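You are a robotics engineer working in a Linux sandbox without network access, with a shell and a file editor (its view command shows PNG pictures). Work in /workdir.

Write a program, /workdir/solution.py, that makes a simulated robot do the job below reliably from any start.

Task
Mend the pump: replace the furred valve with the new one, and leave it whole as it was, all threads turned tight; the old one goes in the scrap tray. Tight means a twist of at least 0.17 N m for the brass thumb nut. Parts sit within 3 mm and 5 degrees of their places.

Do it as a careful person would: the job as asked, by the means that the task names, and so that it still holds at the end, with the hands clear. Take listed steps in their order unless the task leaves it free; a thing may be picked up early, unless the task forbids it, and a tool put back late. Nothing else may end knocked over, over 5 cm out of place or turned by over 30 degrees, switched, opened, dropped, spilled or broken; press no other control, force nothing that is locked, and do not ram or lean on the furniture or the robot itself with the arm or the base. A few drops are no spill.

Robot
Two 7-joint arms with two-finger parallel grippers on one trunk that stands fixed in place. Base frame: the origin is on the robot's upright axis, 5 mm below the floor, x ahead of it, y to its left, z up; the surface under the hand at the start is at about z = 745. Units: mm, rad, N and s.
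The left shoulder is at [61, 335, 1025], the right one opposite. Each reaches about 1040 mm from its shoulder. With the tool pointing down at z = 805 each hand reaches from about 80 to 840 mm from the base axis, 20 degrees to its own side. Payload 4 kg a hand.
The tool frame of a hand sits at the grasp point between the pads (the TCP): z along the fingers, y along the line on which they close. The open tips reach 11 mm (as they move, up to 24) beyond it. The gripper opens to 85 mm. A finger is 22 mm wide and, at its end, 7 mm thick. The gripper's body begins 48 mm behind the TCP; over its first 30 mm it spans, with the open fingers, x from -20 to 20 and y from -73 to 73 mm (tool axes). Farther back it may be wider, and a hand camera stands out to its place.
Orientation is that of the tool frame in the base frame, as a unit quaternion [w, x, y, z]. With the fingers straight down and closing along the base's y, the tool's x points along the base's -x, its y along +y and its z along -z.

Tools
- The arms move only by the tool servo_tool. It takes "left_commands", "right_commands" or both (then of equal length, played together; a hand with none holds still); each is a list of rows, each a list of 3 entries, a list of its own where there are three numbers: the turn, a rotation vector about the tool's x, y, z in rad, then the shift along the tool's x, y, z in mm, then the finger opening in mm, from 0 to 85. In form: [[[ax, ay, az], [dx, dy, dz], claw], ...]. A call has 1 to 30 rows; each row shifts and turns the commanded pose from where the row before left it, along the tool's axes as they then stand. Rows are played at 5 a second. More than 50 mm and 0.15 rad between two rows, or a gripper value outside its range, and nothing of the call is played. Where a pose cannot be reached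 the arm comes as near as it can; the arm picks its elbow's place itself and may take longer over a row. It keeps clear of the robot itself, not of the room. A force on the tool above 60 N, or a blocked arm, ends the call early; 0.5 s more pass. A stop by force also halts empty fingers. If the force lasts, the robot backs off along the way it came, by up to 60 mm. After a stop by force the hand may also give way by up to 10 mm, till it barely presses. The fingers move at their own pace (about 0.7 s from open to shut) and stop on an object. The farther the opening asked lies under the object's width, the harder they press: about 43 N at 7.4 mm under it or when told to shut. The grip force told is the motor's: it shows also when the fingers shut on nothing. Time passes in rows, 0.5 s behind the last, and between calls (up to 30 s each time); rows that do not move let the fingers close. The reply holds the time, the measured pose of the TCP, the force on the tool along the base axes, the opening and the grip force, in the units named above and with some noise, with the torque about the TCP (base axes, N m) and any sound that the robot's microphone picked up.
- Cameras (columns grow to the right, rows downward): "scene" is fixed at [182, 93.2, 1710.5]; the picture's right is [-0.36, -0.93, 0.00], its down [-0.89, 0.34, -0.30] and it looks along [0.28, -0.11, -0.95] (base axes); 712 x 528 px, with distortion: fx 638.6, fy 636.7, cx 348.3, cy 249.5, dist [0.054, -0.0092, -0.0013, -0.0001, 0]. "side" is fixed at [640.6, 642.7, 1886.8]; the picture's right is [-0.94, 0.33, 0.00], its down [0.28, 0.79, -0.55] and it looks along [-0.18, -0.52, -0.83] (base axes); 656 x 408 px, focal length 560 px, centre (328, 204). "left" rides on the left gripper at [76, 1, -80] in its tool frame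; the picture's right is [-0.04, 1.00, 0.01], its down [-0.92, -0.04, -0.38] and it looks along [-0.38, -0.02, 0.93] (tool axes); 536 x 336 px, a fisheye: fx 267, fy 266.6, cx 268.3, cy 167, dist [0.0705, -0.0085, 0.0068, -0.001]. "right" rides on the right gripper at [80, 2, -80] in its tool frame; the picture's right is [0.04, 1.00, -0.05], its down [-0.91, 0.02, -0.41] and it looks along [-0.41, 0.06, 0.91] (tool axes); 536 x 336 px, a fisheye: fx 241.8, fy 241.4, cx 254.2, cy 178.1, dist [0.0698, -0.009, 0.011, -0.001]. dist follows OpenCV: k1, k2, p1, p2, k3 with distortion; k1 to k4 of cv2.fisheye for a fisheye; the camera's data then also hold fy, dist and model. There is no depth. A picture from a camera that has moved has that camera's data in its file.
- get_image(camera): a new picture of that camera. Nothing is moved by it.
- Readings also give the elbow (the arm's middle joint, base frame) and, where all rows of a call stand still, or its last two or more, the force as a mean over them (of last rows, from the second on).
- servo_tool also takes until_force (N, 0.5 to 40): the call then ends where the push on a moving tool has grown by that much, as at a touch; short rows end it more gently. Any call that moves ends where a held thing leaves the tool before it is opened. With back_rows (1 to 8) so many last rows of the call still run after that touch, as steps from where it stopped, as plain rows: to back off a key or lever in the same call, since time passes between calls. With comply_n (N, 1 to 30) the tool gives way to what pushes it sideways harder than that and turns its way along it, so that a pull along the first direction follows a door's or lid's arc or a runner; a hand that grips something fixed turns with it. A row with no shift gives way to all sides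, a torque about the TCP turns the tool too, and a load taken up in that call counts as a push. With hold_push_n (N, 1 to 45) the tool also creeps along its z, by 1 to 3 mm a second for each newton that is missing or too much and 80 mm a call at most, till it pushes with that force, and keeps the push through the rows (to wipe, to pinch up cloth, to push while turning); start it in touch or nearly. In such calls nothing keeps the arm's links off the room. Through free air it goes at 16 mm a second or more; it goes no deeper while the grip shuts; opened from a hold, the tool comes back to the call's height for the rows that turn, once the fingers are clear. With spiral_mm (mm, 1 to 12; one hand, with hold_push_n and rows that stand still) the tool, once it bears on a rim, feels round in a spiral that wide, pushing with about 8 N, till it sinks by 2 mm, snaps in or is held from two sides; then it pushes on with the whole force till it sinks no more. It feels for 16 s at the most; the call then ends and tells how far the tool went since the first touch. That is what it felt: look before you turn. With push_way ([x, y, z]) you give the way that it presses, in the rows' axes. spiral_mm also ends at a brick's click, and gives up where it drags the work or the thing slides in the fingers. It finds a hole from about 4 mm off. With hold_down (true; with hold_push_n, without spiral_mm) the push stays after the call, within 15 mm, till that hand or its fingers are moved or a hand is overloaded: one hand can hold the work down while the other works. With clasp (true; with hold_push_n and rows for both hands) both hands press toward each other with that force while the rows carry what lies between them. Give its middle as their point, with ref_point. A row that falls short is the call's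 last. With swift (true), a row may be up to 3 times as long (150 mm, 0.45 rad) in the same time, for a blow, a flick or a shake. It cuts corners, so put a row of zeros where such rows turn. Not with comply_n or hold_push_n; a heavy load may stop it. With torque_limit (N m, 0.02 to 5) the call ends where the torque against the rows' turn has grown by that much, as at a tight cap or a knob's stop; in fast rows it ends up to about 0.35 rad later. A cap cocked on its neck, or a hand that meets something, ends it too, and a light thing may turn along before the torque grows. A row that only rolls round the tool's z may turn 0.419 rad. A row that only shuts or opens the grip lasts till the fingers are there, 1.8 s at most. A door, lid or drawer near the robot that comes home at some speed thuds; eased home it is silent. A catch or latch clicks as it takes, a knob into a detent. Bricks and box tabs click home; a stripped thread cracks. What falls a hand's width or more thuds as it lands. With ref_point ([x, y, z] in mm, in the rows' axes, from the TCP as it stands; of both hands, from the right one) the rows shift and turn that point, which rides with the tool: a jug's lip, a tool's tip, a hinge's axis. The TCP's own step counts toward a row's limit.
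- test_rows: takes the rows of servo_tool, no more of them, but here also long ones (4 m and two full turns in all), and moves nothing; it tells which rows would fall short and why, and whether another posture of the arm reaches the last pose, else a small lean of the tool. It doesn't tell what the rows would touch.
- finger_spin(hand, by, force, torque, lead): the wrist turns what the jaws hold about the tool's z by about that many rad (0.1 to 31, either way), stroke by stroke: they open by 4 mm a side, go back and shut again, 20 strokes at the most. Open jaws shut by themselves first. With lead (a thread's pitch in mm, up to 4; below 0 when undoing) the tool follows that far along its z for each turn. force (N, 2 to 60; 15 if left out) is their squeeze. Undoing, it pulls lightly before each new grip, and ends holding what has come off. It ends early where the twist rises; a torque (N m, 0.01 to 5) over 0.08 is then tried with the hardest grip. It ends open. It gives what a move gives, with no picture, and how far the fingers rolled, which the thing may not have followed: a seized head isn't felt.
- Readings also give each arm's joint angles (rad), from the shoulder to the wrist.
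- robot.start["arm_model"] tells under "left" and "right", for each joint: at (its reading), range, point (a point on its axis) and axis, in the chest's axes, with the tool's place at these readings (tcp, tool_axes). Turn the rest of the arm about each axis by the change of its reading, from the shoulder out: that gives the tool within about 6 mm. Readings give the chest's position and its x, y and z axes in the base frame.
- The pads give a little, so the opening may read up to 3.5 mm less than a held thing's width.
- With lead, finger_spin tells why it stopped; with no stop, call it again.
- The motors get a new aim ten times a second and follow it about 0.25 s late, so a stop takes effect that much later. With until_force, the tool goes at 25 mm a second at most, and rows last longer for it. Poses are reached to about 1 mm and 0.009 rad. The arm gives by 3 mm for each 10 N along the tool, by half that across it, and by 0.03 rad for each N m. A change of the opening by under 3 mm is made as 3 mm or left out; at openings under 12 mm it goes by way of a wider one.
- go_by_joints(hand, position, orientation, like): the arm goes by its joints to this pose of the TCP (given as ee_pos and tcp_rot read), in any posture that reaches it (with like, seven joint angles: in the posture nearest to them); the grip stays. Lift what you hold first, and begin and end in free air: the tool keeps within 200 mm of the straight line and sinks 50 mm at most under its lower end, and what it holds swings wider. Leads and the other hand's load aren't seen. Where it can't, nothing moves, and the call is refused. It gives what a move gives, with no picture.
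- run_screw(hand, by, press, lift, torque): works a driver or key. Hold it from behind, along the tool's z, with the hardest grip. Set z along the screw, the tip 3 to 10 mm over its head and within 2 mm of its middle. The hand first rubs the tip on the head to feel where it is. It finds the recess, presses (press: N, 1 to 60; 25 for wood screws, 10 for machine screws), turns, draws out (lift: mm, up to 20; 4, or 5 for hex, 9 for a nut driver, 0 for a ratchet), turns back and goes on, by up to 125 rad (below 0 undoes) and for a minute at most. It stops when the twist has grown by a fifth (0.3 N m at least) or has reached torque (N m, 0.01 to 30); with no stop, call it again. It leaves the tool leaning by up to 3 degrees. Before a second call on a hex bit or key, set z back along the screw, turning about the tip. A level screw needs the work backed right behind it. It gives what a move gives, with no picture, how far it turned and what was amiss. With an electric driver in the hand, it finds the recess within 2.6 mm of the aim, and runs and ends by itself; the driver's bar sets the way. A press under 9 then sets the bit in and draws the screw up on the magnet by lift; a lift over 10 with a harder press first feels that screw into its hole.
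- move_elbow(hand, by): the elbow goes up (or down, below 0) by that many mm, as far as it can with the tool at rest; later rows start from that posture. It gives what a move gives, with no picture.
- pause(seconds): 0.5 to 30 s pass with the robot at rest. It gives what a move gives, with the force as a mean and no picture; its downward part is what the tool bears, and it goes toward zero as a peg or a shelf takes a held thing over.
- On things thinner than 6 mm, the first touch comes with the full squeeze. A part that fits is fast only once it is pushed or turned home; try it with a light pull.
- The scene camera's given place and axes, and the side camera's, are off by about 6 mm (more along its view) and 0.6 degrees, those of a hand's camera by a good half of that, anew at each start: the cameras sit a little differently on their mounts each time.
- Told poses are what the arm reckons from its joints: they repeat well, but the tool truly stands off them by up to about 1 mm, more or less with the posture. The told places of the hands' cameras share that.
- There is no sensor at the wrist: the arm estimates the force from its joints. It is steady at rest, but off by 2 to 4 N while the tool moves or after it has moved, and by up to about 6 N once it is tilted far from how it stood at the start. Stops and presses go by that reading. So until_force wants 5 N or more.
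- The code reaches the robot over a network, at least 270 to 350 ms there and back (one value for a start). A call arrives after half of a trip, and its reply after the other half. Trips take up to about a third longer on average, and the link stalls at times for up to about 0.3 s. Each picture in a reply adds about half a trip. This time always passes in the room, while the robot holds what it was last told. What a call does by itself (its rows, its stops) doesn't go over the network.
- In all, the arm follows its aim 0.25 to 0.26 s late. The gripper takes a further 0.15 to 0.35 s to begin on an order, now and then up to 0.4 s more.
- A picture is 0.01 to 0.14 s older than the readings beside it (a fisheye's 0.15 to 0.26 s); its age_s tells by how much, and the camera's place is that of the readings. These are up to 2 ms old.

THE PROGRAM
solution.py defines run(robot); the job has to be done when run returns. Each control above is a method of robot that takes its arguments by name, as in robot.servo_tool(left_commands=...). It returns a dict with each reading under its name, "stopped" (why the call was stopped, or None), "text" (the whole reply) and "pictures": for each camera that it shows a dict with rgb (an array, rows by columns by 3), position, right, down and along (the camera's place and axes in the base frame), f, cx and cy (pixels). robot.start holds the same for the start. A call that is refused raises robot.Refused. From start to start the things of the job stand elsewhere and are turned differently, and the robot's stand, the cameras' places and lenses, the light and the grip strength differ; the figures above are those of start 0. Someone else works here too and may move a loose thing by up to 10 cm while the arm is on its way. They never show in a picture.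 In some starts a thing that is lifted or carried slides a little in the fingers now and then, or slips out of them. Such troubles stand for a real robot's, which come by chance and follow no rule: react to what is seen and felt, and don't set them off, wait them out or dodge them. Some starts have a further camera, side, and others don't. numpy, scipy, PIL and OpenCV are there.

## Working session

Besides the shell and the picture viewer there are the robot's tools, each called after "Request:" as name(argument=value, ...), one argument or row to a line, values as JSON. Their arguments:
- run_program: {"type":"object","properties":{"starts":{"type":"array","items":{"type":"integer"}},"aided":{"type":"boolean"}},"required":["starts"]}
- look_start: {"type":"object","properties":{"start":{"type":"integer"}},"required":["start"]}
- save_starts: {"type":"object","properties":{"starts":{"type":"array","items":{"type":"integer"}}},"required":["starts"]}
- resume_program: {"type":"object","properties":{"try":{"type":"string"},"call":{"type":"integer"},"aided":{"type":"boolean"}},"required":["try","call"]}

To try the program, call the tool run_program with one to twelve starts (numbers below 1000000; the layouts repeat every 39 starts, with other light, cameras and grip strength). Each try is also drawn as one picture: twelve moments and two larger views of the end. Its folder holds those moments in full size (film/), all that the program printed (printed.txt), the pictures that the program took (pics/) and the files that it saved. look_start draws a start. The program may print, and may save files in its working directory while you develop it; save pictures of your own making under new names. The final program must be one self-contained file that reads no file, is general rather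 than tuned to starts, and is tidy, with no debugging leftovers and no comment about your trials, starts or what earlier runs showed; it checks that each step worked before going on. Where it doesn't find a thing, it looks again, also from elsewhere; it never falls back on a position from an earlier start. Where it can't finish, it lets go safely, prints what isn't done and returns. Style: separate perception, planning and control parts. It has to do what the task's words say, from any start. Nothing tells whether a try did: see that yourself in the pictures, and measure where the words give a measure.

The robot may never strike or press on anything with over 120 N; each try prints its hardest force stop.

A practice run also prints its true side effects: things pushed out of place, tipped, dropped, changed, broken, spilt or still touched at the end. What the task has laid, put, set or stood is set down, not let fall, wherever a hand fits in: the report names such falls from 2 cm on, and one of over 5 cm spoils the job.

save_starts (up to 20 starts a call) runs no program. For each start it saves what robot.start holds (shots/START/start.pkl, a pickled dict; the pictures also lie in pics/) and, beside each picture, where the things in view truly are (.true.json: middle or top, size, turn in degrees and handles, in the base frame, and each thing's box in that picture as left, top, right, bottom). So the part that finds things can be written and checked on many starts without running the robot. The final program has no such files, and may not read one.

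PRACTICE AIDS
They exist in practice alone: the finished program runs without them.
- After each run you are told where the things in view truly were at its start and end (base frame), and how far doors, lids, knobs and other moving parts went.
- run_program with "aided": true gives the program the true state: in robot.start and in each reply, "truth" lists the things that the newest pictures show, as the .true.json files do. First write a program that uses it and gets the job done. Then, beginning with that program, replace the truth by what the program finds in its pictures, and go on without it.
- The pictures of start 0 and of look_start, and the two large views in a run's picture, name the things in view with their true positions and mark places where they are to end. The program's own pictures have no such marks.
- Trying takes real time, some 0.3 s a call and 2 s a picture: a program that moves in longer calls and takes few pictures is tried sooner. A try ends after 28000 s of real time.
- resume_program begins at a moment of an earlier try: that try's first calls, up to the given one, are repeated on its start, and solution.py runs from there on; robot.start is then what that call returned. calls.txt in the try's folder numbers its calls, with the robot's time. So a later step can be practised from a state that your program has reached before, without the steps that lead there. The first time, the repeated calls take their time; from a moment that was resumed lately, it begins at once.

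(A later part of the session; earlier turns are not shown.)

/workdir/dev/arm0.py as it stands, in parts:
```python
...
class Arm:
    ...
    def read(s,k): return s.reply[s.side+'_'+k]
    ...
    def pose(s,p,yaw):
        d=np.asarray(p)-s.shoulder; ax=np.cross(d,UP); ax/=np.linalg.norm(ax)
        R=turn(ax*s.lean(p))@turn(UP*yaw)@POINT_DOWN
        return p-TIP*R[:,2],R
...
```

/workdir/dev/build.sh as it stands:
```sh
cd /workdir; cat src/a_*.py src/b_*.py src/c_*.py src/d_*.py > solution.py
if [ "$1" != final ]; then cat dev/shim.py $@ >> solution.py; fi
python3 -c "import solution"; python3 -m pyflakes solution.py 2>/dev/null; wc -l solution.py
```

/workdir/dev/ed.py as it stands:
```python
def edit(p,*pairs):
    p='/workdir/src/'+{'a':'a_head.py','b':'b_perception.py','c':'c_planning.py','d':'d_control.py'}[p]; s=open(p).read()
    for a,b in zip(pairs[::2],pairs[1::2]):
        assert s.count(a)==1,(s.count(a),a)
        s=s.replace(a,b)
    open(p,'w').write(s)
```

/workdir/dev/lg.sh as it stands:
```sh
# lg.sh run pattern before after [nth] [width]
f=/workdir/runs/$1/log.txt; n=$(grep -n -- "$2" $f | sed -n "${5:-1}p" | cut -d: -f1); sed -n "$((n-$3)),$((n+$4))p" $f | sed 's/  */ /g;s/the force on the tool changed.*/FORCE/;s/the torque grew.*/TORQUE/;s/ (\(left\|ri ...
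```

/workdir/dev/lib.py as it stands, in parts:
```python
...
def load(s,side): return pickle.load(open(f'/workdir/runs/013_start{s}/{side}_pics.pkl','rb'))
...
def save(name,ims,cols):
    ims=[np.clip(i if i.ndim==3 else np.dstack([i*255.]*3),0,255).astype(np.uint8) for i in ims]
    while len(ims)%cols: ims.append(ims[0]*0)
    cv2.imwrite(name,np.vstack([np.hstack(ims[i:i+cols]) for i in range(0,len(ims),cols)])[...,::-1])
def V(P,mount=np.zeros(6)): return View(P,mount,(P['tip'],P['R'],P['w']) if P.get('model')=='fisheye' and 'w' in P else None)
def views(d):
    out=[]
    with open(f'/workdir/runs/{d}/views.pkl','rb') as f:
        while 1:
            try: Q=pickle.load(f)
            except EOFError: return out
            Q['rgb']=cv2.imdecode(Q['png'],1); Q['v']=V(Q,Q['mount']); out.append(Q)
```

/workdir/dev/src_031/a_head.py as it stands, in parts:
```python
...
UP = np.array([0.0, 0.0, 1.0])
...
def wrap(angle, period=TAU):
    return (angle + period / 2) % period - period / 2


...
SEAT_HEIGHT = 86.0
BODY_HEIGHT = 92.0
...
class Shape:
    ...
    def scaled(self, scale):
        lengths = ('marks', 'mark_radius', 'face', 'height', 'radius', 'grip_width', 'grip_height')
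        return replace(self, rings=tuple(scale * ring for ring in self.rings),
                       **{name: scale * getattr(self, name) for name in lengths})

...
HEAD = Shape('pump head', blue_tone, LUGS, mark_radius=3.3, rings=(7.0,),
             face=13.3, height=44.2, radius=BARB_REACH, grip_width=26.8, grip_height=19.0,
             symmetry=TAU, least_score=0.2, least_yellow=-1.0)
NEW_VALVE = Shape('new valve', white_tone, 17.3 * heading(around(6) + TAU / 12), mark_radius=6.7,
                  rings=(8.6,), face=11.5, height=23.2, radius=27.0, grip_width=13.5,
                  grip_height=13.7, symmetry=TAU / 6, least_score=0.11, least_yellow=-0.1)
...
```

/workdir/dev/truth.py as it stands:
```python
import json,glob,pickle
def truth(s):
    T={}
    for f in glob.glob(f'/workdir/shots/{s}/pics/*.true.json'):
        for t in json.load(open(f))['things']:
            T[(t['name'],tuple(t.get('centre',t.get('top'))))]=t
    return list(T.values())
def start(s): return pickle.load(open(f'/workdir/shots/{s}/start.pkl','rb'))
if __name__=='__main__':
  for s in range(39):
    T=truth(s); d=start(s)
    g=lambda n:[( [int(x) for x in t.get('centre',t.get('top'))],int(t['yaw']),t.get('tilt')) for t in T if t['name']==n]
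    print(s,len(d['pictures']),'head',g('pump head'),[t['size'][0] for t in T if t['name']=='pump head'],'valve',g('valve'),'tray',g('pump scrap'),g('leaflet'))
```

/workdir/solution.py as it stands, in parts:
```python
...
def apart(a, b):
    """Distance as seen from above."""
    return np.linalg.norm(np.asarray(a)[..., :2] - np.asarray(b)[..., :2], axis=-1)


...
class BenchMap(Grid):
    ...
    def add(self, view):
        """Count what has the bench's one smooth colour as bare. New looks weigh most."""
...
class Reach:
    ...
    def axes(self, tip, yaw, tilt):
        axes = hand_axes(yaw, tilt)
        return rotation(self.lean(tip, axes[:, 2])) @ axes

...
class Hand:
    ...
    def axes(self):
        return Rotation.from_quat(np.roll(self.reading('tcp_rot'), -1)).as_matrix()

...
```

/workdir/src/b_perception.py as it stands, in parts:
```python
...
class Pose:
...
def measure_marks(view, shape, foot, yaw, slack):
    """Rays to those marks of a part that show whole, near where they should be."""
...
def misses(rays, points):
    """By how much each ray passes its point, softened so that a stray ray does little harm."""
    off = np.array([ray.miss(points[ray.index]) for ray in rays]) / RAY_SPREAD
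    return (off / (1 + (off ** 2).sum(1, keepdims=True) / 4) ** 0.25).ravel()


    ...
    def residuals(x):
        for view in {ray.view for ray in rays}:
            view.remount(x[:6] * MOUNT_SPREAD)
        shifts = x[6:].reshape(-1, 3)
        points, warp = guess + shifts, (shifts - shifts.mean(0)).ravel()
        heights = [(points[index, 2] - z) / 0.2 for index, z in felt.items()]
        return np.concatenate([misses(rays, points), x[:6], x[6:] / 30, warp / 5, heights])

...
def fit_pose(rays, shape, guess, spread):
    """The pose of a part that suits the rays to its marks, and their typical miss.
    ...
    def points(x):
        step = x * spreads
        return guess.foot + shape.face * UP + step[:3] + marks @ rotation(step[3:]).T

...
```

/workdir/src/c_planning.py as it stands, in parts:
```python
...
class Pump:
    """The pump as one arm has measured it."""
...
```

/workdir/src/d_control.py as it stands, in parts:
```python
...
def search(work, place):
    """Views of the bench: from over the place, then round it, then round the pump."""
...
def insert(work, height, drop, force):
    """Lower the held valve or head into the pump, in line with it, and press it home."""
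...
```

```bash
cd /workdir && python3 - <<'E'
import glob,re
allv=[]
for f in sorted(glob.glob('runs/03[12]_start*/log.txt')):
    cur=[];out=[]
    for l in open(f):
        m=re.search(r'< firm_twist (\S+)',l)
        if m: cur.append(float(m[1]))
        if '< comes_tight' in l:
            if 'True' in l: out.append(cur); allv.append(cur)
            cur=[]
import numpy as np
print(len(allv),'nuts; lowest median twist',min(np.median(v) for v in allv),'lowest max',min(max(v) for v in allv),'highest',max(max(v) for v in allv))
E
grep -h "heard" runs/03[12]_start*/log.txt | sed 's/.*heard: //' | cut -c1-12 | sort | uniq -c
sh dev/lg.sh 032_start11734 "did not go home" 9 1 1 150; grep "fit pump head 2 rays" runs/03[12]_*/log.txt | sed 's/log.txt.*dyaw//;s/\[Pose.*tilt/tilt/' | awk '{printf "%s %s %s | ", substr($1,15), $2, $4}'
```

```text
71 nuts; lowest median twist 0.23 lowest max 0.24 highest 0.54
      2 thud stopped
 190 528.0 PIC 35 check_hold []
 190 528.0 fit pump head 2 rays d [-0.2 0.2 0. ] dyaw 3.5 [Pose([ 451.6 -141.2 853.6] yaw 354.1 tilt 5.3 s0.00) 0.09]
 191 529.6 . r 1 [ 451.7 -141.4 872.8] y107 l0.0 F [-0.2 0. -0.4] T -0.02 w 26.4 g 36.1
 191 529.6 > feel 841.37 3 8
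 191 529.6 > approach [ 451.9 -142. 828.8] 1.50 8 15.60
 192 532.8 . r 30 [ 452.4 -141.9 860.5] y108 l0.1 F [-0.6 -1.6 1.3] T 0.25 w 26.4 g 35.7 stopped in row 12: FORCE
 193 534.5 . r 22 [ 452.3 -141.9 860.5] y108 l0.0 F [-0.7 -1.3 1.2] T 0.26 w 26.4 g 35.7 stopped in row 4: FORCE
 193 534.5 < approach True
 193 534.5 < feel 19.13
 193 534.5 ! insert Trouble('the pump head did not go home')
 193 534.5 > park
7817/ 0.1 1.0 | 7818/ 0.7 1.0 | 7819/ 0.9 2.5 | 7820/ 0.0 0.1 | 7821/ -0.2 3.6 | 7823/ -2.7 5.4 | 7823/ 0.9 1.8 | 7825/ -1.7 4.7 | 7827/ -4.4 9.1 | 7827/ 1.5 4.9 | 7829/ 0.1 0.5 | 7830/ -0.2 0.4 | 7832/ -3.1 8.7 | 7832/ -4.4 2.0 | 7833/ 1.0 2.0 | 11700/ -0.2 0.4 | 11701/ -0.4 0.8 | 11702/ 0.9 1.5 | 11703/ -0.3 0.7 | 11704/ -0.1 3.4 | 11705/ -0.3 0.4 | 11706/ 0.3 0.3 | 11707/ 1.5 2.9 | 11734/ 3.5 5.3 | 11734/ 3.9 6.6 | 11734/ 3.4 3.3 | 11736/ 0.9 1.7 | 11737/ -1.8 3.5 | 7825/ -1.0 3.5 | 
```

```bash
cd /workdir && for r in 032_start11734 031_start7832; do f=runs/$r/log.txt; a=$(grep -n "attempt free_hand fit_head" $f | cut -d: -f1); b=$(grep -n "fit_nut{'index': 0" $f | cut -d: -f1); sed -n "${a},${b}p" $f | grep -A1 "fit pump head\|Trouble\|< feel\|> pick_up" | grep -v "^--\|> \(feel\|approach\|park\|seize\|reach_for\|fetch\)\|< measure" | sed 's/  */ /g;s/ q \[[^]]*\]//;s/ F \[[^]]*\]//' | cut -c1-135; echo; done
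```

```text
 182 513.9 fit pump head 6 rays d [-0.1 1.4 -1.4] dyaw 0.8 [Pose([ 406.8 -295.4 731. ] yaw 350.9 tilt 0.3 s0.00) 0.31]
 182 513.9 > pick_up pump head -4.35 0.00
 184 517.6 fit pump head 3 rays d [-0.6 -0.6 -0.1] dyaw -0.6 [Pose([ 406.2 -296. 732.3] yaw 350.2 tilt 1.2 s0.00) 0.24]
 190 528.0 fit pump head 2 rays d [-0.2 0.2 0. ] dyaw 3.5 [Pose([ 451.6 -141.2 853.6] yaw 354.1 tilt 5.3 s0.00) 0.09]
 191 529.6 . r 1 [ 451.7 -141.4 872.8] y107 l0.0 T -0.02 w 26.4 g 36.1
 193 534.5 < feel 19.13
 193 534.5 ! insert Trouble('the pump head did not go home')
 196 542.7 < feel -0.23
 197 544.2 . r 1 [ 407.2 -295.3 750.9] y107 l0.0 T 0.14 w 36.0 g 0.0
 203 552.8 fit pump head 6 rays d [ 0.7 0.8 -1.3] dyaw -0.6 [Pose([ 407.7 -294.2 731.1] yaw 347.7 tilt 1.2 s0.00) 0.20]
 203 552.8 > pick_up pump head -4.40 0.00
 205 556.2 fit pump head 3 rays d [-0.1 -0.6 -0.1] dyaw -0.4 [Pose([ 407.6 -294.8 732.3] yaw 347.3 tilt 0.8 s0.00) 0.22]
 211 566.5 fit pump head 2 rays d [-0.1 0.3 -0.4] dyaw 3.9 [Pose([ 452. -141.6 853.6] yaw 354.7 tilt 6.6 s0.00) 0.10]
 211 566.5 ! check_hold Trouble('the pump head has shifted in the fingers')
 211 566.5 ! insert Trouble('the pump head has shifted in the fingers')
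 214 575.0 < feel 0.38
 215 576.5 . r 1 [ 407.9 -294.3 751.2] y111 l0.2 T 0.19 w 36.0 g 0.1
 221 585.2 fit pump head 6 rays d [ 0.3 0.9 -2.8] dyaw 0.9 [Pose([ 408.6 -293.4 729.6] yaw 351.0 tilt 1.6 s0.00) 0.27]
 221 585.2 > pick_up pump head -4.35 0.00
 223 588.9 fit pump head 3 rays d [-0.9 -0.7 -0.1] dyaw -0.2 [Pose([ 407.8 -294.2 732.3] yaw 350.8 tilt 0.8 s0.00) 0.25]
 228 597.8 ! insert Trouble('the pump head slipped out of the fingers')
 234 605.9 fit pump head 6 rays d [ 0.8 1.2 -1.3] dyaw 0.0 [Pose([ 403.3 -293.9 731.1] yaw 355.5 tilt 0.5 s0.00) 0.42]
 234 605.9 > pick_up pump head -4.27 0.00
 236 609.8 fit pump head 3 rays d [-1. -0.9 -0.1] dyaw -0.4 [Pose([ 402.4 -294.9 732.3] yaw 355.2 tilt 1.0 s0.00) 0.26]
 242 620.1 fit pump head 2 rays d [-0.1 0.1 -2.4] dyaw 3.4 [Pose([ 451.5 -141.5 851.2] yaw 354.1 tilt 3.3 s0.00) 0.05]
 243 621.7 . r 1 [ 451.5 -141.9 872.2] y108 l0.3 T 0.16 w 26.0 g 35.8
 244 627.3 < feel -0.16
 245 628.8 . r 1 [ 451.8 -142.2 843.6] y108 l0.2 T 0.29 w 36.0 g 0.1
 247 634.1 < feel -0.40
 247 634.1 < attempt True

 193 550.4 fit pump head 6 rays d [-0.6 0.7 -2.3] dyaw 0.2 [Pose([597.4 154.8 736.5] yaw 14.1 tilt 0.9 s0.00) 0.37]
 193 550.4 > pick_up pump head 0.25 0.00
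 196 559.9 fit pump head 3 rays d [-0.1 0.4 -0.1] dyaw -0.2 [Pose([597.3 155.2 738.7] yaw 14.0 tilt 1.1 s0.00) 0.20]
 202 570.7 fit pump head 2 rays d [0.4 0. 0.9] dyaw -3.1 [Pose([477.6 42.3 864.5] yaw 11.1 tilt 8.7 s0.00) 0.12]
 202 570.7 ! check_hold Trouble('the pump head has shifted in the fingers')
 202 570.7 ! insert Trouble('the pump head has shifted in the fingers')
 205 579.5 < feel 0.09
 206 581.0 . l 1 [597.7 154.6 758.3] y14 l0.1 T -0.04 w 37.2 g 0.0
 212 594.3 fit pump head 6 rays d [ 0.1 -1. -2.2] dyaw 0.7 [Pose([597.9 154.1 736.6] yaw 14.7 tilt 0.6 s0.00) 0.15]
 212 594.3 > pick_up pump head 0.26 0.00
 215 603.7 fit pump head 3 rays d [ 0.2 0.6 -0.1] dyaw -0.3 [Pose([598.1 154.6 738.7] yaw 14.4 tilt 0.7 s0.00) 0.20]
 221 614.1 fit pump head 2 rays d [ 0.2 -0. -0.4] dyaw -4.4 [Pose([477.9 42.8 863. ] yaw 10.0 tilt 2.0 s0.00) 0.05]
 222 615.7 . l 1 [477.5 43. 883.7] y19 l0.3 T -0.05 w 27.6 g 40.6
 223 621.8 < feel 0.90
 224 623.3 . l 1 [477.8 42.5 853.4] y19 l0.0 T 0.06 w 37.2 g 0.1
 226 628.7 < feel -0.00
 226 628.7 < attempt True
```

```bash
cd /workdir/dev && cat > t8.py <<'E'
from lib import *
ims=[]
for d in ('032_start11734','031_start7832','032_start11737'):
    for q in views(d):
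        if q['tag']=='check_hold' and q['held']=='pump head': ims.append(q['rgb'])
save('a.png',ims,3)
E
python3 t8.py
```

```text
(no output)
```

View /workdir/dev/a.png

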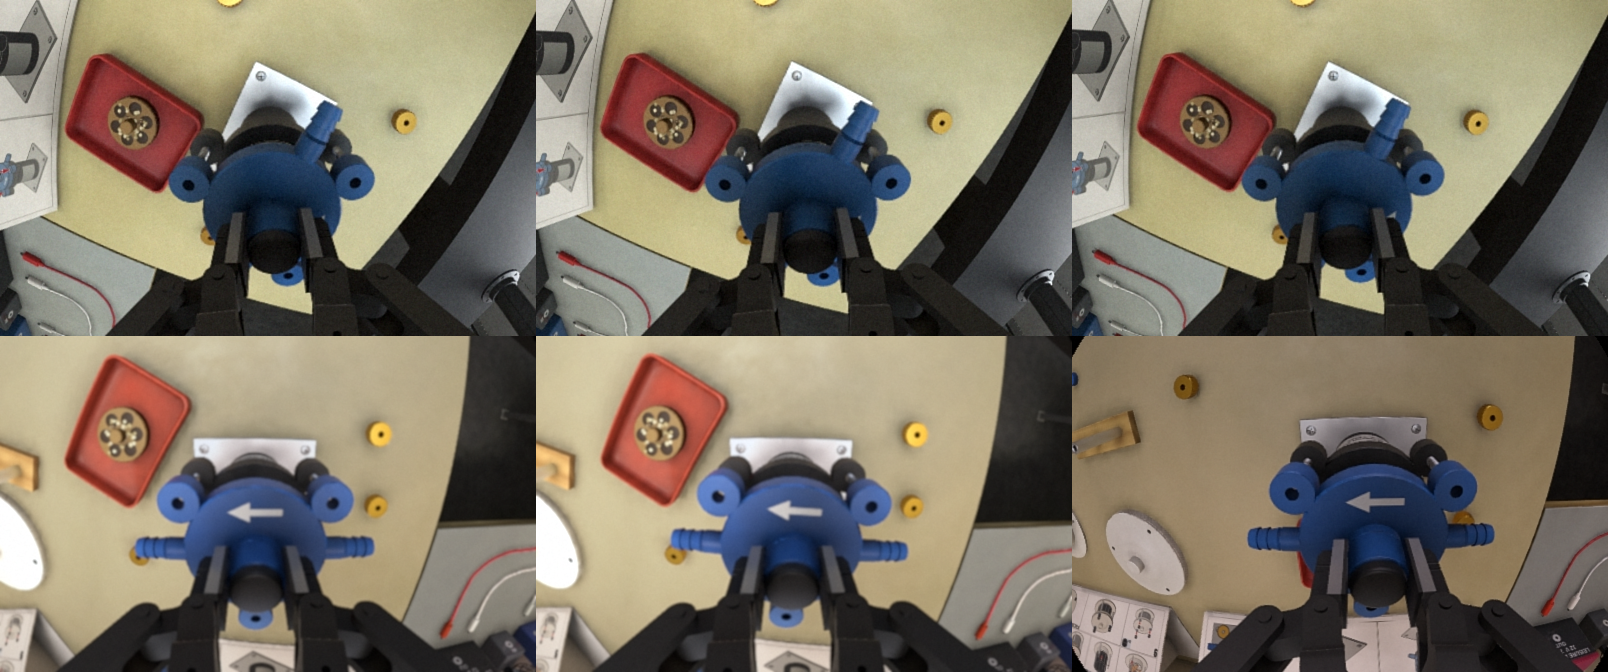

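```bash
cd /workdir && cp -r src dev/src_032 && python3 - <<'E'
import sys; sys.path.insert(0,'/workdir/dev')
from ed import edit
edit('b','''def fit_pose(rays, shape, guess, spread):
''','''def fit_pose(rays, shape, guess, spread, pinned=(0.0, 0.0, 0.0)):
''','''    `spread` tells how far the guess may be off sideways and in height.
''','''    `spread` tells how far the guess may be off sideways and in height.
    `pinned` is an axis about which the part cannot have turned.
''',
'''    x = least_squares(lambda x: np.concatenate([misses(rays, points(x)), x]), np.zeros(6)).x
''','''    def residuals(x):
        return np.concatenate([misses(rays, points(x)), x, [(x * spreads)[3:] @ pinned / 0.01]])

    x = least_squares(residuals, np.zeros(6)).x
''')
E
cd dev; cat > t9.py <<'E'
from lib import *
import os
if not os.path.exists('holds.pkl'):
    H=[]
    for f in sorted(glob.glob('/workdir/runs/0[23]*_start*/views.pkl')):
        d=f.split('/')[-2]
        if d[:3]<'022': continue
        with open(f,'rb') as g:
            while 1:
                try: q=pickle.load(g)
                except Exception: break
                if q['tag']=='check_hold' and q['held']!='thumb nut': q['d']=d; H.append(q)
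    pickle.dump(H,open('holds.pkl','wb'))
H=pickle.load(open('holds.pkl','rb'))
for name,S0,h in (('pump head',HEAD,BODY_HEIGHT+22),('new valve',NEW_VALVE,SEAT_HEIGHT+6)):
    R=[];N=[]
    for q in H:
        if q['held']!=name: continue
        q['rgb']=cv2.imdecode(q['png'],1); v=V(q,q['mount']); P=Pump(**q['pump']); sh=S0.scaled(P.scale)
        g=Pose(q['tip']-sh.grip_height*UP,P.yaw)
        rays=measure_marks(v,sh,g.foot,g.yaw,5+0.1*sh.radius)
        if not rays: print('none',q['d']); continue
        r=[len(rays)]
        for a in (((0.5,4),),((1.0,4),q['R'][:,0])):
            p,m=fit_pose(rays,sh,g,*a); r+=[*((p.foot-g.foot)@q['R']),np.degrees(p.yaw-g.yaw),np.degrees(p.tilt)]
        T=[t for t in q['truth'] or [] if t['name']=={'new valve':'valve'}.get(name,name)]
        r+=[wrap(T[0]['yaw']+90-np.degrees(g.yaw),60 if name[0]=='n' else 360),T[0]['tilt']] if T else [np.nan]*2
        R.append(r); N.append(q['d'])
    R=np.array(R); print(name,len(R),'\n mean',np.nanmean(R,0),'\n std',np.nanstd(R,0))
    for n,r in zip(N,R):
        if abs(r[4])>2.3 or r[5]>5 or abs(r[9])>1.5 or np.hypot(*r[6:8])>1.4 or r[10]>3: print(n[:3],n[9:].ljust(6),r.round(1))
E
python3 t9.py
```

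```text
pump head 72 
 mean [ 2.   -0.09  0.    0.16 -0.23  2.57 -0.28  0.02  0.35 -0.08  0.55  0.03  0.  ] 
 std [0.   0.25 0.23 1.01 1.82 2.32 0.53 0.31 0.91 0.85 0.59 0.46 0.  ]
022 12     [ 2.   0.2  0.1  0.3 -3.8  1.   0.3  0.1  0.2 -4.2  0.2  nan  nan]
022 141    [ 2.  -0.3 -0.1 -0.9 -2.1  5.1 -0.9  0.2 -0.1  0.4  0.2  nan  nan]
022 22     [ 2.  -0.3 -0.3  0.8  2.9  6.  -0.6 -0.6  0.2  0.1  0.3  nan  nan]
022 28     [ 2.  -0.4 -0.2 -2.2 -4.5 10.1 -1.8  0.   0.  -0.1  0.   nan  nan]
022 747    [ 2.  -0.1  0.4  1.  -2.7  5.4 -0.7  0.6  0.7 -0.4  0.9  nan  nan]
025 1621   [ 2.  -0.1 -0.2  0.3 -3.6  1.3 -0.2 -0.3  0.5 -3.1  0.6  nan  nan]
025 2141   [ 2.  -0.3 -0.1 -1.   4.3  7.4 -1.2  0.2 -0.1  0.1  0.   nan  nan]
025 2141   [ 2.  -0.3 -0.   0.1 -2.7  5.2 -0.7 -0.4  0.5  0.2  0.4  nan  nan]
030 16     [ 2.  -0.2  0.2  0.5 -3.1  5.8 -0.7  0.4  0.5 -0.3  0.6 -0.2  0. ]
031 7821   [ 2.   0.5 -0.4  4.7 -0.3  3.7  0.8 -0.5  4.2  0.2  3.7  nan  nan]
031 7823   [ 2.  -0.4  0.3  0.5 -2.8  5.4 -0.9  0.1  0.6  0.1  0.6  nan  nan]
031 7827   [ 2.  -0.3  0.2  0.  -4.4  9.1 -1.5 -0.2  1.   0.4  0.8  nan  nan]
031 7832   [ 2.  -0.4 -0.1 -0.8 -3.3  8.7 -1.2 -0.1  0.4  0.3  0.7  nan  nan]
031 7832   [ 2.  -0.2 -0.1  0.7 -4.3  2.2 -0.3 -0.1  1.  -3.6  1.2  nan  nan]
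032 11734  [ 2.  -0.3  0.1  0.   3.4  5.3 -0.6  0.5  0.6  0.5  0.6  nan  nan]
032 11734  [ 2.  -0.3  0.   0.1  4.   6.6 -0.8  0.4  0.8  0.3  0.7  nan  nan]
032 11734  [ 2.  -0.1  0.1  2.5  3.4  3.3 -0.2  0.3  2.7  2.2  2.1  nan  nan]
new valve 64 
 mean [ 2.   -0.16  0.01 -0.5  -0.48  1.33 -0.51  0.08 -0.02 -0.18  0.25 -0.29  0.  ] 
 std [0.   0.05 0.05 0.61 1.49 0.88 0.15 0.2  0.51 1.15 0.17 0.08 0.  ]
022 26     [ 2.  -0.2 -0.  -0.4 -3.6  0.8 -0.5  0.1  0.1 -3.2  0.   nan  nan]
022 646    [ 2.  -0.1  0.  -0.  -2.5  3.1 -0.5  0.5  0.4 -0.8  0.3  nan  nan]
025 1309   [ 2.  -0.2  0.  -1.2  4.1  1.5 -0.6 -0.1 -0.6  3.4  0.4  nan  nan]
026 3900   [ 2.  -0.1 -0.1 -0.9 -5.6  0.8 -0.4 -0.  -0.4 -5.5  0.3  nan  nan]
026 3911   [ 2.  -0.2  0.1 -0.9  2.9  1.  -0.5  0.2 -0.5  3.5  0.3  nan  nan]
031 7818   [ 2.  -0.1  0.1 -1.  -5.5  2.6 -0.4  0.4 -0.7 -4.1  0.5  nan  nan]
```

```bash
cd /workdir && python3 - <<'E'
import sys; sys.path.insert(0,'/workdir/dev')
from ed import edit
edit('d',"guess, (0.5, 4))[0] if rays","guess, (1, 4), pinned=hand.axes[:, 0])[0] if rays",
"apart(pose.foot, guess.foot) > 2 or","apart(pose.foot, guess.foot) > 3 or",
"if abs(pose.yaw - guess.yaw) > math.radians(3):","if abs(pose.yaw - guess.yaw) > math.radians(1.5):")
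E
sh dev/build.sh final; awk 'length>100{print FILENAME": "FNR}' solution.py; python3 -m pyflakes --version; grep -n -i "open(\|pickle\|truth\|start [0-9]\|debug\|trial\|TODO" solution.py
python3 - <<'E'
import ast,re
s=open('/workdir/solution.py').read(); t=ast.parse(s)
names=set()
for n in ast.walk(t):
    if isinstance(n,(ast.FunctionDef,ast.ClassDef)): names.add(n.name)
    if isinstance(n,ast.Name) and isinstance(n.ctx,ast.Store): names.add(n.id)
    if isinstance(n,ast.alias): names.add(n.asname or n.name)
    if isinstance(n,ast.arg): names.add(n.arg)
print('used once only:',[n for n in names if len(re.findall(r'\b'+n+r'\b',s))<2])
E
md5sum solution.py
```

```text
1824 solution.py
1088:    def is_open(self, place):
1228:        if work.is_open(station) and hand.reach.shortfall(station) < 40:
1250:    return [pose for pose in poses if work.is_open(pose.foot)]
used once only: ['run']
b16a42a478ef924ecab63a8b287cc2e3  solution.py
python3.13: No module named pyflakes
```

Request:
run_program(
  starts=[15608,15609,15610,15611,15612,15613,15614,15615,15616,15622,15624,15628],
)

```text
start 15608: the program ran to its end; ended at 1094 s after 360 calls; force stops 0; side effects: none; picture: runs/033_start15608/film.png
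truly, at the start (base frame, mm): valve middle [573.0, -28.0, 757.0], turned 67.0 degrees; pump head middle [492.0, -109.0, 854.0], turned -98.0 degrees; brass thumb nut middle [529.0, -115.0, 853.0], turned -98.0 degrees; brass thumb nut middle [460.0, -68.0, 854.0], turned -156.0 degrees; brass thumb nut middle [450.0, -140.0, 853.0], turned -98.0 degrees; pump scrap top [512.0, -243.0, 749.0], turned 92.0 degrees; spacer tube middle [371.0, -443.0, 791.0], turned -70.0 degrees; spacer tube middle [387.0, -488.0, 791.0], turned -70.0 degrees; spacer tube middle [403.0, -533.0, 791.0], turned -70.0 degrees; spacer holder middle [387.0, -488.0, 758.0], turned -70.0 degrees; scrap tray middle [512.0, -243.0, 757.0], turned 92.0 degrees; vent dome middle [567.0, -498.0, 765.0], turned -77.0 degrees; sealing washer middle [305.0, -443.0, 749.0], turned -106.0 degrees; sealing washer middle [274.0, -499.0, 749.0], turned -102.0 degrees; red plug middle [795.0, 196.0, 752.0], turned -98.0 degrees; leaflet middle [823.0, -204.0, 880.0], turned -95.0 degrees
truly, at the end (base frame, mm): valve middle [484.0, -108.0, 839.0], turned 82.0 degrees; pump head middle [492.0, -109.0, 854.0], turned -98.0 degrees; brass thumb nut middle [529.0, -115.0, 853.0], turned 121.0 degrees; brass thumb nut middle [460.0, -68.0, 853.0], turned 117.0 degrees; brass thumb nut middle [450.0, -140.0, 853.0], turned 109.0 degrees; furred valve middle [514.0, -244.0, 760.0], turned -98.0 degrees; pump scrap top [512.0, -243.0, 749.0], turned 92.0 degrees; spacer tube middle [403.0, -533.0, 791.0], turned -70.0 degrees; spacer tube middle [387.0, -488.0, 791.0], turned -70.0 degrees; spacer tube middle [371.0, -443.0, 791.0], turned -70.0 degrees; vent base middle [468.0, -677.0, 794.0], turned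 -124.0 degrees; spacer holder middle [387.0, -488.0, 758.0], turned -70.0 degrees; sealing washer middle [311.0, -563.0, 749.0], turned -125.0 degrees; vent dome middle [567.0, -498.0, 765.0], turned -77.0 degrees; thumb nut middle [311.0, -704.0, 753.0], turned -133.0 degrees; sealing washer middle [274.0, -499.0, 749.0], turned -102.0 degrees
The pump is mended.

start 15609: the program ran to its end; ended at 1042 s after 349 calls; force stops 0; side effects: none; picture: runs/033_start15609/film.png
truly, at the start (base frame, mm): valve middle [431.0, 86.0, 759.0], turned 110.0 degrees; pump head middle [520.0, -27.0, 863.0], turned -79.0 degrees; brass thumb nut middle [559.0, -20.0, 862.0], turned 90.0 degrees; brass thumb nut middle [474.0, 3.0, 862.0], turned -79.0 degrees; brass thumb nut middle [488.0, -73.0, 862.0], turned -79.0 degrees; pump scrap top [665.0, -41.0, 751.0], turned 135.0 degrees; spacer tube middle [526.0, -342.0, 795.0], turned -82.0 degrees; spacer tube middle [533.0, -392.0, 795.0], turned -82.0 degrees; spacer holder middle [533.0, -392.0, 760.0], turned -82.0 degrees; spacer tube middle [540.0, -442.0, 795.0], turned -82.0 degrees; sealing washer middle [456.0, -416.0, 751.0], turned -68.0 degrees; scrap tray middle [665.0, -41.0, 759.0], turned 135.0 degrees; sealing washer middle [417.0, -444.0, 751.0], turned -35.0 degrees; vent dome middle [687.0, -317.0, 767.0], turned -20.0 degrees
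truly, at the end (base frame, mm): valve middle [511.0, -29.0, 846.0], turned 100.0 degrees; pump head middle [520.0, -27.0, 863.0], turned -79.0 degrees; brass thumb nut middle [559.0, -20.0, 862.0], turned -77.0 degrees; brass thumb nut middle [474.0, 3.0, 862.0], turned 32.0 degrees; brass thumb nut middle [488.0, -73.0, 862.0], turned 53.0 degrees; furred valve middle [667.0, -41.0, 763.0], turned -79.0 degrees; pump scrap top [665.0, -41.0, 751.0], turned 135.0 degrees; thumb nut middle [498.0, -585.0, 754.0], turned -42.0 degrees; spacer tube middle [540.0, -442.0, 795.0], turned -82.0 degrees; sealing washer middle [505.0, -501.0, 751.0], turned -104.0 degrees; sealing washer middle [417.0, -444.0, 751.0], turned -35.0 degrees; spacer tube middle [533.0, -392.0, 795.0], turned -82.0 degrees; sealing washer middle [456.0, -416.0, 751.0], turned -68.0 degrees; spacer tube middle [526.0, -342.0, 795.0], turned -82.0 degrees; spacer holder middle [533.0, -392.0, 760.0], turned -82.0 degrees; vent base middle [678.0, -540.0, 795.0], turned -35.0 degrees
The pump is mended.

start 15610: the program ran to its end; ended at 1178 s after 387 calls; force stops 0; side effects: none; picture: runs/033_start15610/film.png
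truly, at the start (base frame, mm): valve middle [469.0, 77.0, 743.0], turned -162.0 degrees; pump head middle [545.0, -78.0, 848.0], turned -76.0 degrees; brass thumb nut middle [584.0, -68.0, 847.0], turned -76.0 degrees; brass thumb nut middle [497.0, -50.0, 847.0], turned -76.0 degrees; brass thumb nut middle [515.0, -125.0, 847.0], turned -76.0 degrees; pump scrap top [681.0, -105.0, 735.0], turned 34.0 degrees; spacer tube middle [587.0, -415.0, 782.0], turned -105.0 degrees
truly, at the end (base frame, mm): valve middle [536.0, -80.0, 831.0], turned -136.0 degrees; pump head middle [545.0, -78.0, 848.0], turned -76.0 degrees; brass thumb nut middle [584.0, -68.0, 847.0], turned 43.0 degrees; brass thumb nut middle [497.0, -50.0, 847.0], turned 41.0 degrees; brass thumb nut middle [515.0, -125.0, 847.0], turned 28.0 degrees; furred valve middle [680.0, -104.0, 747.0], turned -76.0 degrees; pump scrap top [681.0, -105.0, 735.0], turned 34.0 degrees; spacer tube middle [560.0, -515.0, 782.0], turned -105.0 degrees; spacer tube middle [574.0, -465.0, 782.0], turned -105.0 degrees; sealing washer middle [488.0, -521.0, 735.0], turned -77.0 degrees; sealing washer middle [549.0, -641.0, 735.0], turned -40.0 degrees; sealing washer middle [505.0, -469.0, 735.0], turned -72.0 degrees; thumb nut middle [542.0, -694.0, 739.0], turned -32.0 degrees; spacer tube middle [587.0, -415.0, 782.0], turned -105.0 degrees; spacer holder middle [574.0, -465.0, 745.0], turned -105.0 degrees; vent base middle [719.0, -658.0, 780.0], turned -35.0 degrees
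The pump is mended.

start 15611: the program ran to its end; ended at 1013 s after 350 calls; force stops 0; side effects: none; picture: runs/033_start15611/film.png
truly, at the start (base frame, mm): valve middle [524.0, -142.0, 761.0], turned 61.0 degrees; pump head middle [412.0, -74.0, 863.0], turned -91.0 degrees; brass thumb nut middle [451.0, -74.0, 863.0], turned -135.0 degrees; brass thumb nut middle [374.0, -35.0, 863.0], turned 156.0 degrees; brass thumb nut middle [372.0, -111.0, 863.0], turned -23.0 degrees; pump scrap top [298.0, -176.0, 753.0], turned 37.0 degrees; spacer tube middle [345.0, -397.0, 798.0], turned -91.0 degrees; spacer tube middle [344.0, -448.0, 798.0], turned -91.0 degrees; spacer tube middle [343.0, -498.0, 798.0], turned -91.0 degrees; vent dome middle [535.0, -426.0, 768.0], turned -48.0 degrees; spacer holder middle [344.0, -448.0, 762.0], turned -91.0 degrees; scrap tray middle [298.0, -176.0, 761.0], turned 37.0 degrees; sealing washer middle [277.0, -485.0, 753.0], turned -97.0 degrees; sealing washer middle [229.0, -459.0, 753.0], turned -85.0 degrees; sealing washer middle [245.0, -577.0, 753.0], turned -143.0 degrees; leaflet middle [765.0, -153.0, 873.0], turned -88.0 degrees
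truly, at the end (base frame, mm): valve middle [403.0, -73.0, 847.0], turned 89.0 degrees; pump head middle [413.0, -74.0, 863.0], turned -91.0 degrees; brass thumb nut middle [451.0, -74.0, 862.0], turned 77.0 degrees; brass thumb nut middle [374.0, -35.0, 862.0], turned 49.0 degrees; brass thumb nut middle [372.0, -111.0, 862.0], turned 178.0 degrees; furred valve middle [298.0, -176.0, 765.0], turned -71.0 degrees; pump scrap top [298.0, -176.0, 753.0], turned 37.0 degrees; spacer tube middle [343.0, -498.0, 798.0], turned -91.0 degrees; spacer tube middle [344.0, -448.0, 798.0], turned -91.0 degrees; vent base middle [436.0, -683.0, 798.0], turned -132.0 degrees; spacer tube middle [345.0, -397.0, 798.0], turned -91.0 degrees; spacer holder middle [344.0, -448.0, 762.0], turned -91.0 degrees; vent dome middle [535.0, -426.0, 768.0], turned -48.0 degrees; sealing washer middle [277.0, -485.0, 753.0], turned -97.0 degrees; sealing washer middle [245.0, -577.0, 753.0], turned -143.0 degrees; thumb nut middle [239.0, -635.0, 757.0], turned -113.0 degrees
The pump is mended.

start 15612: the program ran to its end; ended at 1264 s after 407 calls; force stops 0; side effects: none; picture: runs/033_start15612/film.png
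truly, at the start (base frame, mm): valve middle [420.0, 72.0, 748.0], turned -114.0 degrees; pump head middle [528.0, 65.0, 851.0], turned -83.0 degrees; brass thumb nut middle [567.0, 69.0, 849.0], turned -83.0 degrees; brass thumb nut middle [485.0, 98.0, 851.0], turned 90.0 degrees; brass thumb nut middle [493.0, 22.0, 851.0], turned 77.0 degrees; pump scrap top [537.0, -108.0, 740.0], turned -85.0 degrees; spacer tube middle [499.0, -255.0, 786.0], turned -83.0 degrees; spacer tube middle [505.0, -307.0, 786.0], turned -83.0 degrees; scrap tray middle [537.0, -108.0, 749.0], turned -85.0 degrees; spacer tube middle [511.0, -359.0, 786.0], turned -83.0 degrees; sealing washer middle [441.0, -311.0, 740.0], turned -46.0 degrees; spacer holder middle [505.0, -307.0, 750.0], turned -83.0 degrees; sealing washer middle [407.0, -385.0, 740.0], turned -99.0 degrees; sealing washer middle [461.0, -413.0, 740.0], turned -51.0 degrees; vent dome middle [694.0, -308.0, 756.0], turned -68.0 degrees
truly, at the end (base frame, mm): valve middle [519.0, 64.0, 834.0], turned -144.0 degrees; pump head middle [529.0, 65.0, 851.0], turned -83.0 degrees; brass thumb nut middle [567.0, 69.0, 849.0], turned 178.0 degrees; brass thumb nut middle [485.0, 98.0, 849.0], turned 59.0 degrees; brass thumb nut middle [493.0, 22.0, 849.0], turned -111.0 degrees; furred valve middle [537.0, -107.0, 752.0], turned -83.0 degrees; pump scrap top [537.0, -108.0, 740.0], turned -85.0 degrees; thumb nut middle [487.0, -518.0, 744.0], turned -72.0 degrees; spacer tube middle [511.0, -359.0, 786.0], turned -83.0 degrees; sealing washer middle [461.0, -413.0, 740.0], turned -51.0 degrees; sealing washer middle [407.0, -385.0, 740.0], turned -99.0 degrees; vent base middle [634.0, -516.0, 785.0], turned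 -79.0 degrees; spacer tube middle [505.0, -307.0, 786.0], turned -83.0 degrees; fan wheel middle [588.0, -755.0, 746.0], turned -83.0 degrees; sealing washer middle [441.0, -311.0, 740.0], turned -46.0 degrees; spacer holder middle [505.0, -307.0, 750.0], turned -83.0 degrees
The pump is mended.

start 15613: the program ran to its end; ended at 1112 s after 347 calls; force stops 0; side effects: none; picture: runs/033_start15613/film.png
truly, at the start (base frame, mm): valve middle [541.0, 30.0, 752.0], turned -27.0 degrees; pump head middle [665.0, -70.0, 857.0], turned -51.0 degrees; brass thumb nut middle [696.0, -45.0, 856.0], turned -51.0 degrees; brass thumb nut middle [609.0, -65.0, 856.0], turned -51.0 degrees; brass thumb nut middle [658.0, -126.0, 857.0], turned -85.0 degrees; pump scrap top [682.0, 91.0, 744.0], turned 46.0 degrees
truly, at the end (base frame, mm): valve middle [658.0, -75.0, 841.0], turned -51.0 degrees; pump head middle [665.0, -70.0, 857.0], turned -51.0 degrees; brass thumb nut middle [696.0, -45.0, 856.0], turned -54.0 degrees; brass thumb nut middle [609.0, -65.0, 856.0], turned -48.0 degrees; brass thumb nut middle [658.0, -126.0, 856.0], turned 9.0 degrees; furred valve middle [681.0, 92.0, 756.0], turned -51.0 degrees; pump scrap top [682.0, 91.0, 744.0], turned 46.0 degrees; white plug middle [606.0, 415.0, 747.0], turned -51.0 degrees; red plug middle [650.0, 360.0, 747.0], turned -51.0 degrees
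The pump is mended.

start 15614: the program ran to its end; ended at 1076 s after 360 calls; force stops 0; side effects: none; picture: runs/033_start15614/film.png
truly, at the start (base frame, mm): valve middle [375.0, 154.0, 754.0], turned 173.0 degrees; pump head middle [483.0, 62.0, 854.0], turned -85.0 degrees; brass thumb nut middle [520.0, 65.0, 852.0], turned -85.0 degrees; brass thumb nut middle [442.0, 95.0, 854.0], turned -177.0 degrees; brass thumb nut middle [448.0, 22.0, 853.0], turned 177.0 degrees; pump scrap top [354.0, 16.0, 746.0], turned 3.0 degrees; spacer tube middle [447.0, -203.0, 792.0], turned -120.0 degrees; spacer tube middle [421.0, -247.0, 792.0], turned -120.0 degrees; scrap tray middle [354.0, 16.0, 754.0], turned 3.0 degrees; spacer tube middle [395.0, -291.0, 792.0], turned -120.0 degrees; spacer holder middle [421.0, -247.0, 756.0], turned -120.0 degrees
truly, at the end (base frame, mm): valve middle [473.0, 61.0, 838.0], turned 155.0 degrees; pump head middle [482.0, 62.0, 854.0], turned -85.0 degrees; brass thumb nut middle [520.0, 65.0, 852.0], turned -154.0 degrees; brass thumb nut middle [442.0, 95.0, 852.0], turned -74.0 degrees; brass thumb nut middle [448.0, 22.0, 852.0], turned -18.0 degrees; furred valve middle [354.0, 15.0, 758.0], turned -85.0 degrees; pump scrap top [354.0, 16.0, 746.0], turned 3.0 degrees; thumb nut middle [370.0, -519.0, 750.0], turned -90.0 degrees; sealing washer middle [400.0, -484.0, 746.0], turned -92.0 degrees; vent base middle [571.0, -526.0, 791.0], turned -128.0 degrees; fly screen middle [614.0, -708.0, 776.0], turned -35.0 degrees; fan wheel middle [517.0, -760.0, 752.0], turned -85.0 degrees; sealing washer middle [345.0, -374.0, 746.0], turned -124.0 degrees; spacer tube middle [395.0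, -291.0, 792.0], turned -120.0 degrees; sealing washer middle [336.0, -328.0, 746.0], turned -92.0 degrees; white plug middle [704.0, 497.0, 749.0], turned -85.0 degrees
Setback: the thumb nut is no longer where it was.
The pump is mended.

start 15615: the program ran to its end; ended at 1215 s after 375 calls; force stops 0; side effects: none; picture: runs/033_start15615/film.png
truly, at the start (base frame, mm): valve middle [467.0, 175.0, 747.0], turned 108.0 degrees; pump head middle [488.0, -2.0, 846.0], turned -93.0 degrees; brass thumb nut middle [526.0, -4.0, 845.0], turned -93.0 degrees; brass thumb nut middle [453.0, 37.0, 845.0], turned -161.0 degrees; brass thumb nut middle [449.0, -36.0, 846.0], turned -98.0 degrees; pump scrap top [380.0, -135.0, 740.0], turned -60.0 degrees; spacer tube middle [402.0, -318.0, 787.0], turned -76.0 degrees; scrap tray middle [380.0, -135.0, 748.0], turned -60.0 degrees; spacer tube middle [414.0, -369.0, 787.0], turned -76.0 degrees; sealing washer middle [327.0, -308.0, 740.0], turned -93.0 degrees; spacer tube middle [427.0, -420.0, 787.0], turned -76.0 degrees; vent dome middle [575.0, -328.0, 756.0], turned -107.0 degrees; spacer holder middle [414.0, -369.0, 750.0], turned -76.0 degrees; sealing washer middle [298.0, -380.0, 740.0], turned -57.0 degrees
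truly, at the end (base frame, mm): valve middle [480.0, -2.0, 830.0], turned 88.0 degrees; pump head middle [489.0, -2.0, 846.0], turned -93.0 degrees; brass thumb nut middle [526.0, -4.0, 845.0], turned -10.0 degrees; brass thumb nut middle [453.0, 37.0, 845.0], turned -40.0 degrees; brass thumb nut middle [449.0, -36.0, 845.0], turned 71.0 degrees; furred valve middle [381.0, -134.0, 751.0], turned -94.0 degrees; pump scrap top [380.0, -135.0, 740.0], turned -60.0 degrees; spacer tube middle [427.0, -420.0, 787.0], turned -76.0 degrees; vent base middle [444.0, -610.0, 785.0], turned -87.0 degrees; thumb nut middle [334.0, -537.0, 744.0], turned -143.0 degrees; spacer tube middle [414.0, -369.0, 787.0], turned -76.0 degrees; sealing washer middle [291.0, -477.0, 740.0], turned -150.0 degrees; spacer tube middle [402.0, -318.0, 787.0], turned -76.0 degrees; spacer holder middle [414.0, -369.0, 750.0], turned -76.0 degrees; fly screen middle [546.0, -809.0, 774.0], turned -103.0 degrees; fan wheel middle [408.0, -820.0, 746.0], turned -93.0 degrees
Setback: the pump head slipped out of the fingers.
The pump is mended.

start 15616: the program ran to its end; ended at 1099 s after 367 calls; force stops 0; side effects: none; picture: runs/033_start15616/film.png
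truly, at the start (base frame, mm): valve middle [553.0, -67.0, 743.0], turned 74.0 degrees; pump head middle [584.0, 73.0, 848.0], turned -40.0 degrees; brass thumb nut middle [610.0, 104.0, 848.0], turned 85.0 degrees; brass thumb nut middle [529.0, 68.0, 847.0], turned 156.0 degrees; brass thumb nut middle [589.0, 17.0, 847.0], turned -40.0 degrees; pump scrap top [707.0, -32.0, 735.0], turned -31.0 degrees; spacer tube middle [777.0, -170.0, 781.0], turned -23.0 degrees; scrap tray middle [707.0, -32.0, 743.0], turned -31.0 degrees; spacer tube middle [825.0, -191.0, 781.0], turned -23.0 degrees
truly, at the end (base frame, mm): valve middle [579.0, 66.0, 831.0], turned 80.0 degrees; pump head middle [584.0, 73.0, 848.0], turned -40.0 degrees; brass thumb nut middle [610.0, 104.0, 847.0], turned 61.0 degrees; brass thumb nut middle [529.0, 68.0, 847.0], turned 73.0 degrees; brass thumb nut middle [589.0, 17.0, 847.0], turned -167.0 degrees; furred valve middle [706.0, -30.0, 747.0], turned -40.0 degrees; pump scrap top [707.0, -32.0, 735.0], turned -31.0 degrees; white plug middle [431.0, 537.0, 737.0], turned -40.0 degrees; red plug middle [485.0, 492.0, 737.0], turned -40.0 degrees
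Setback: the new valve does not sit right.
Setback: the pump head is no longer where it was.
The pump is mended.

start 15622: the program ran to its end; ended at 1336 s after 483 calls; force stops 0; side effects: none; picture: runs/033_start15622/film.png
truly, at the start (base frame, mm): valve middle [437.0, 292.0, 761.0], turned -170.0 degrees; pump head middle [472.0, 106.0, 867.0], turned -87.0 degrees; brass thumb nut middle [512.0, 108.0, 866.0], turned -130.0 degrees; brass thumb nut middle [430.0, 143.0, 865.0], turned -87.0 degrees; brass thumb nut middle [434.0, 65.0, 866.0], turned -17.0 degrees; pump scrap top [453.0, -53.0, 752.0], turned -84.0 degrees; spacer tube middle [417.0, -215.0, 801.0], turned -86.0 degrees; spacer tube middle [421.0, -269.0, 801.0], turned -86.0 degrees; scrap tray middle [453.0, -53.0, 760.0], turned -84.0 degrees; spacer tube middle [424.0, -323.0, 801.0], turned -86.0 degrees; sealing washer middle [350.0, -241.0, 753.0], turned -85.0 degrees
truly, at the end (base frame, mm): valve middle [463.0, 106.0, 850.0], turned -147.0 degrees; pump head middle [472.0, 106.0, 867.0], turned -87.0 degrees; brass thumb nut middle [512.0, 108.0, 865.0], turned 45.0 degrees; brass thumb nut middle [430.0, 143.0, 865.0], turned 20.0 degrees; brass thumb nut middle [434.0, 65.0, 865.0], turned 88.0 degrees; furred valve middle [453.0, -53.0, 764.0], turned -87.0 degrees; pump scrap top [453.0, -53.0, 752.0], turned -84.0 degrees; fly screen middle [582.0, -634.0, 782.0], turned -117.0 degrees; fan wheel middle [481.0, -715.0, 758.0], turned -87.0 degrees; thumb nut middle [337.0, -435.0, 756.0], turned -78.0 degrees; vent base middle [591.0, -460.0, 797.0], turned -116.0 degrees; sealing washer middle [366.0, -395.0, 753.0], turned -109.0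 degrees; spacer tube middle [424.0, -323.0, 801.0], turned -86.0 degrees; sealing washer middle [322.0, -357.0, 753.0], turned -48.0 degrees; spacer tube middle [421.0, -269.0, 801.0], turned -86.0 degrees; white plug middle [707.0, 534.0, 755.0], turned -87.0 degrees
Setback: the thumb nut is no longer where it was.
Setback: the thumb nut is no longer where it was.
Setback: the thumb nut is no longer where it was.
Setback: the thumb nut is no longer where it was.
Setback: the thumb nut is no longer where it was.
Setback: the fingers missed the thumb nut.
The pump is mended.

start 15624: the program ran to its end; ended at 1129 s after 373 calls; force stops 0; side effects: none; picture: runs/033_start15624/film.png
truly, at the start (base frame, mm): valve middle [390.0, 17.0, 750.0], turned -105.0 degrees; pump head middle [472.0, -4.0, 852.0], turned -99.0 degrees; brass thumb nut middle [510.0, -10.0, 852.0], turned 80.0 degrees; brass thumb nut middle [439.0, 40.0, 851.0], turned -99.0 degrees; brass thumb nut middle [427.0, -36.0, 851.0], turned -99.0 degrees; pump scrap top [593.0, 3.0, 742.0], turned 150.0 degrees; spacer tube middle [312.0, -261.0, 786.0], turned -73.0 degrees; spacer tube middle [327.0, -309.0, 786.0], turned -73.0 degrees; spacer tube middle [342.0, -356.0, 786.0], turned -73.0 degrees; spacer holder middle [327.0, -309.0, 751.0], turned -73.0 degrees
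truly, at the end (base frame, mm): valve middle [463.0, -3.0, 836.0], turned -99.0 degrees; pump head middle [472.0, -4.0, 852.0], turned -99.0 degrees; brass thumb nut middle [510.0, -10.0, 851.0], turned -8.0 degrees; brass thumb nut middle [439.0, 40.0, 851.0], turned 30.0 degrees; brass thumb nut middle [427.0, -36.0, 851.0], turned 168.0 degrees; furred valve middle [592.0, 4.0, 753.0], turned -69.0 degrees; pump scrap top [593.0, 3.0, 742.0], turned 150.0 degrees; vent base middle [380.0, -568.0, 786.0], turned -54.0 degrees; spacer tube middle [342.0, -356.0, 786.0], turned -73.0 degrees; sealing washer middle [257.0, -501.0, 742.0], turned -144.0 degrees; fly screen middle [493.0, -805.0, 772.0], turned -138.0 degrees; thumb nut middle [223.0, -546.0, 745.0], turned -93.0 degrees; vent dome middle [551.0, -377.0, 759.0], turned -20.0 degrees; sealing washer middle [287.0, -400.0, 742.0], turned -64.0 degrees; leaflet middle [749.0, -624.0, 871.0], turned -99.0 degrees; spacer tube middle [327.0, -309.0, 786.0], turned -73.0 degrees
The pump is mended.

start 15628: the program ran to its end; ended at 1068 s after 359 calls; force stops 0; side effects: none; picture: runs/033_start15628/film.png
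truly, at the start (base frame, mm): valve middle [519.0, 314.0, 751.0], turned -49.0 degrees; pump head middle [449.0, 150.0, 856.0], turned -77.0 degrees; brass thumb nut middle [488.0, 159.0, 855.0], turned -77.0 degrees; brass thumb nut middle [402.0, 179.0, 856.0], turned 48.0 degrees; brass thumb nut middle [419.0, 103.0, 855.0], turned 62.0 degrees; pump scrap top [482.0, 9.0, 743.0], turned -71.0 degrees; spacer tube middle [444.0, -193.0, 790.0], turned -61.0 degrees; spacer tube middle [469.0, -238.0, 790.0], turned -61.0 degrees; scrap tray middle [482.0, 9.0, 752.0], turned -71.0 degrees; spacer tube middle [494.0, -284.0, 790.0], turned -61.0 degrees; vent dome middle [618.0, -124.0, 760.0], turned -71.0 degrees; spacer holder middle [469.0, -238.0, 753.0], turned -61.0 degrees; sealing washer middle [366.0, -231.0, 743.0], turned -113.0 degrees; sealing washer middle [371.0, -308.0, 743.0], turned -25.0 degrees
truly, at the end (base frame, mm): valve middle [441.0, 148.0, 840.0], turned -77.0 degrees; pump head middle [450.0, 151.0, 856.0], turned -77.0 degrees; brass thumb nut middle [488.0, 159.0, 855.0], turned 180.0 degrees; brass thumb nut middle [402.0, 179.0, 855.0], turned 170.0 degrees; brass thumb nut middle [419.0, 103.0, 855.0], turned 58.0 degrees; furred valve middle [485.0, 10.0, 755.0], turned -77.0 degrees; pump scrap top [482.0, 9.0, 743.0], turned -71.0 degrees; thumb nut middle [414.0, -453.0, 747.0], turned -76.0 degrees; white plug middle [607.0, 612.0, 746.0], turned -77.0 degrees; fan wheel middle [600.0, -658.0, 750.0], turned -77.0 degrees; sealing washer middle [401.0, -398.0, 743.0], turned -61.0 degrees; red plug middle [622.0, 544.0, 746.0], turned -77.0 degrees; spacer tube middle [494.0, -284.0, 790.0], turned -61.0 degrees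; vent base middle [648.0, -411.0, 788.0], turned -54.0 degrees; sealing washer middle [371.0, -308.0, 743.0], turned -25.0 degrees; fly screen middle [756.0, -629.0, 778.0], turned -51.0 degrees
Setback: the new valve is no longer where it was.
The pump is mended.
```

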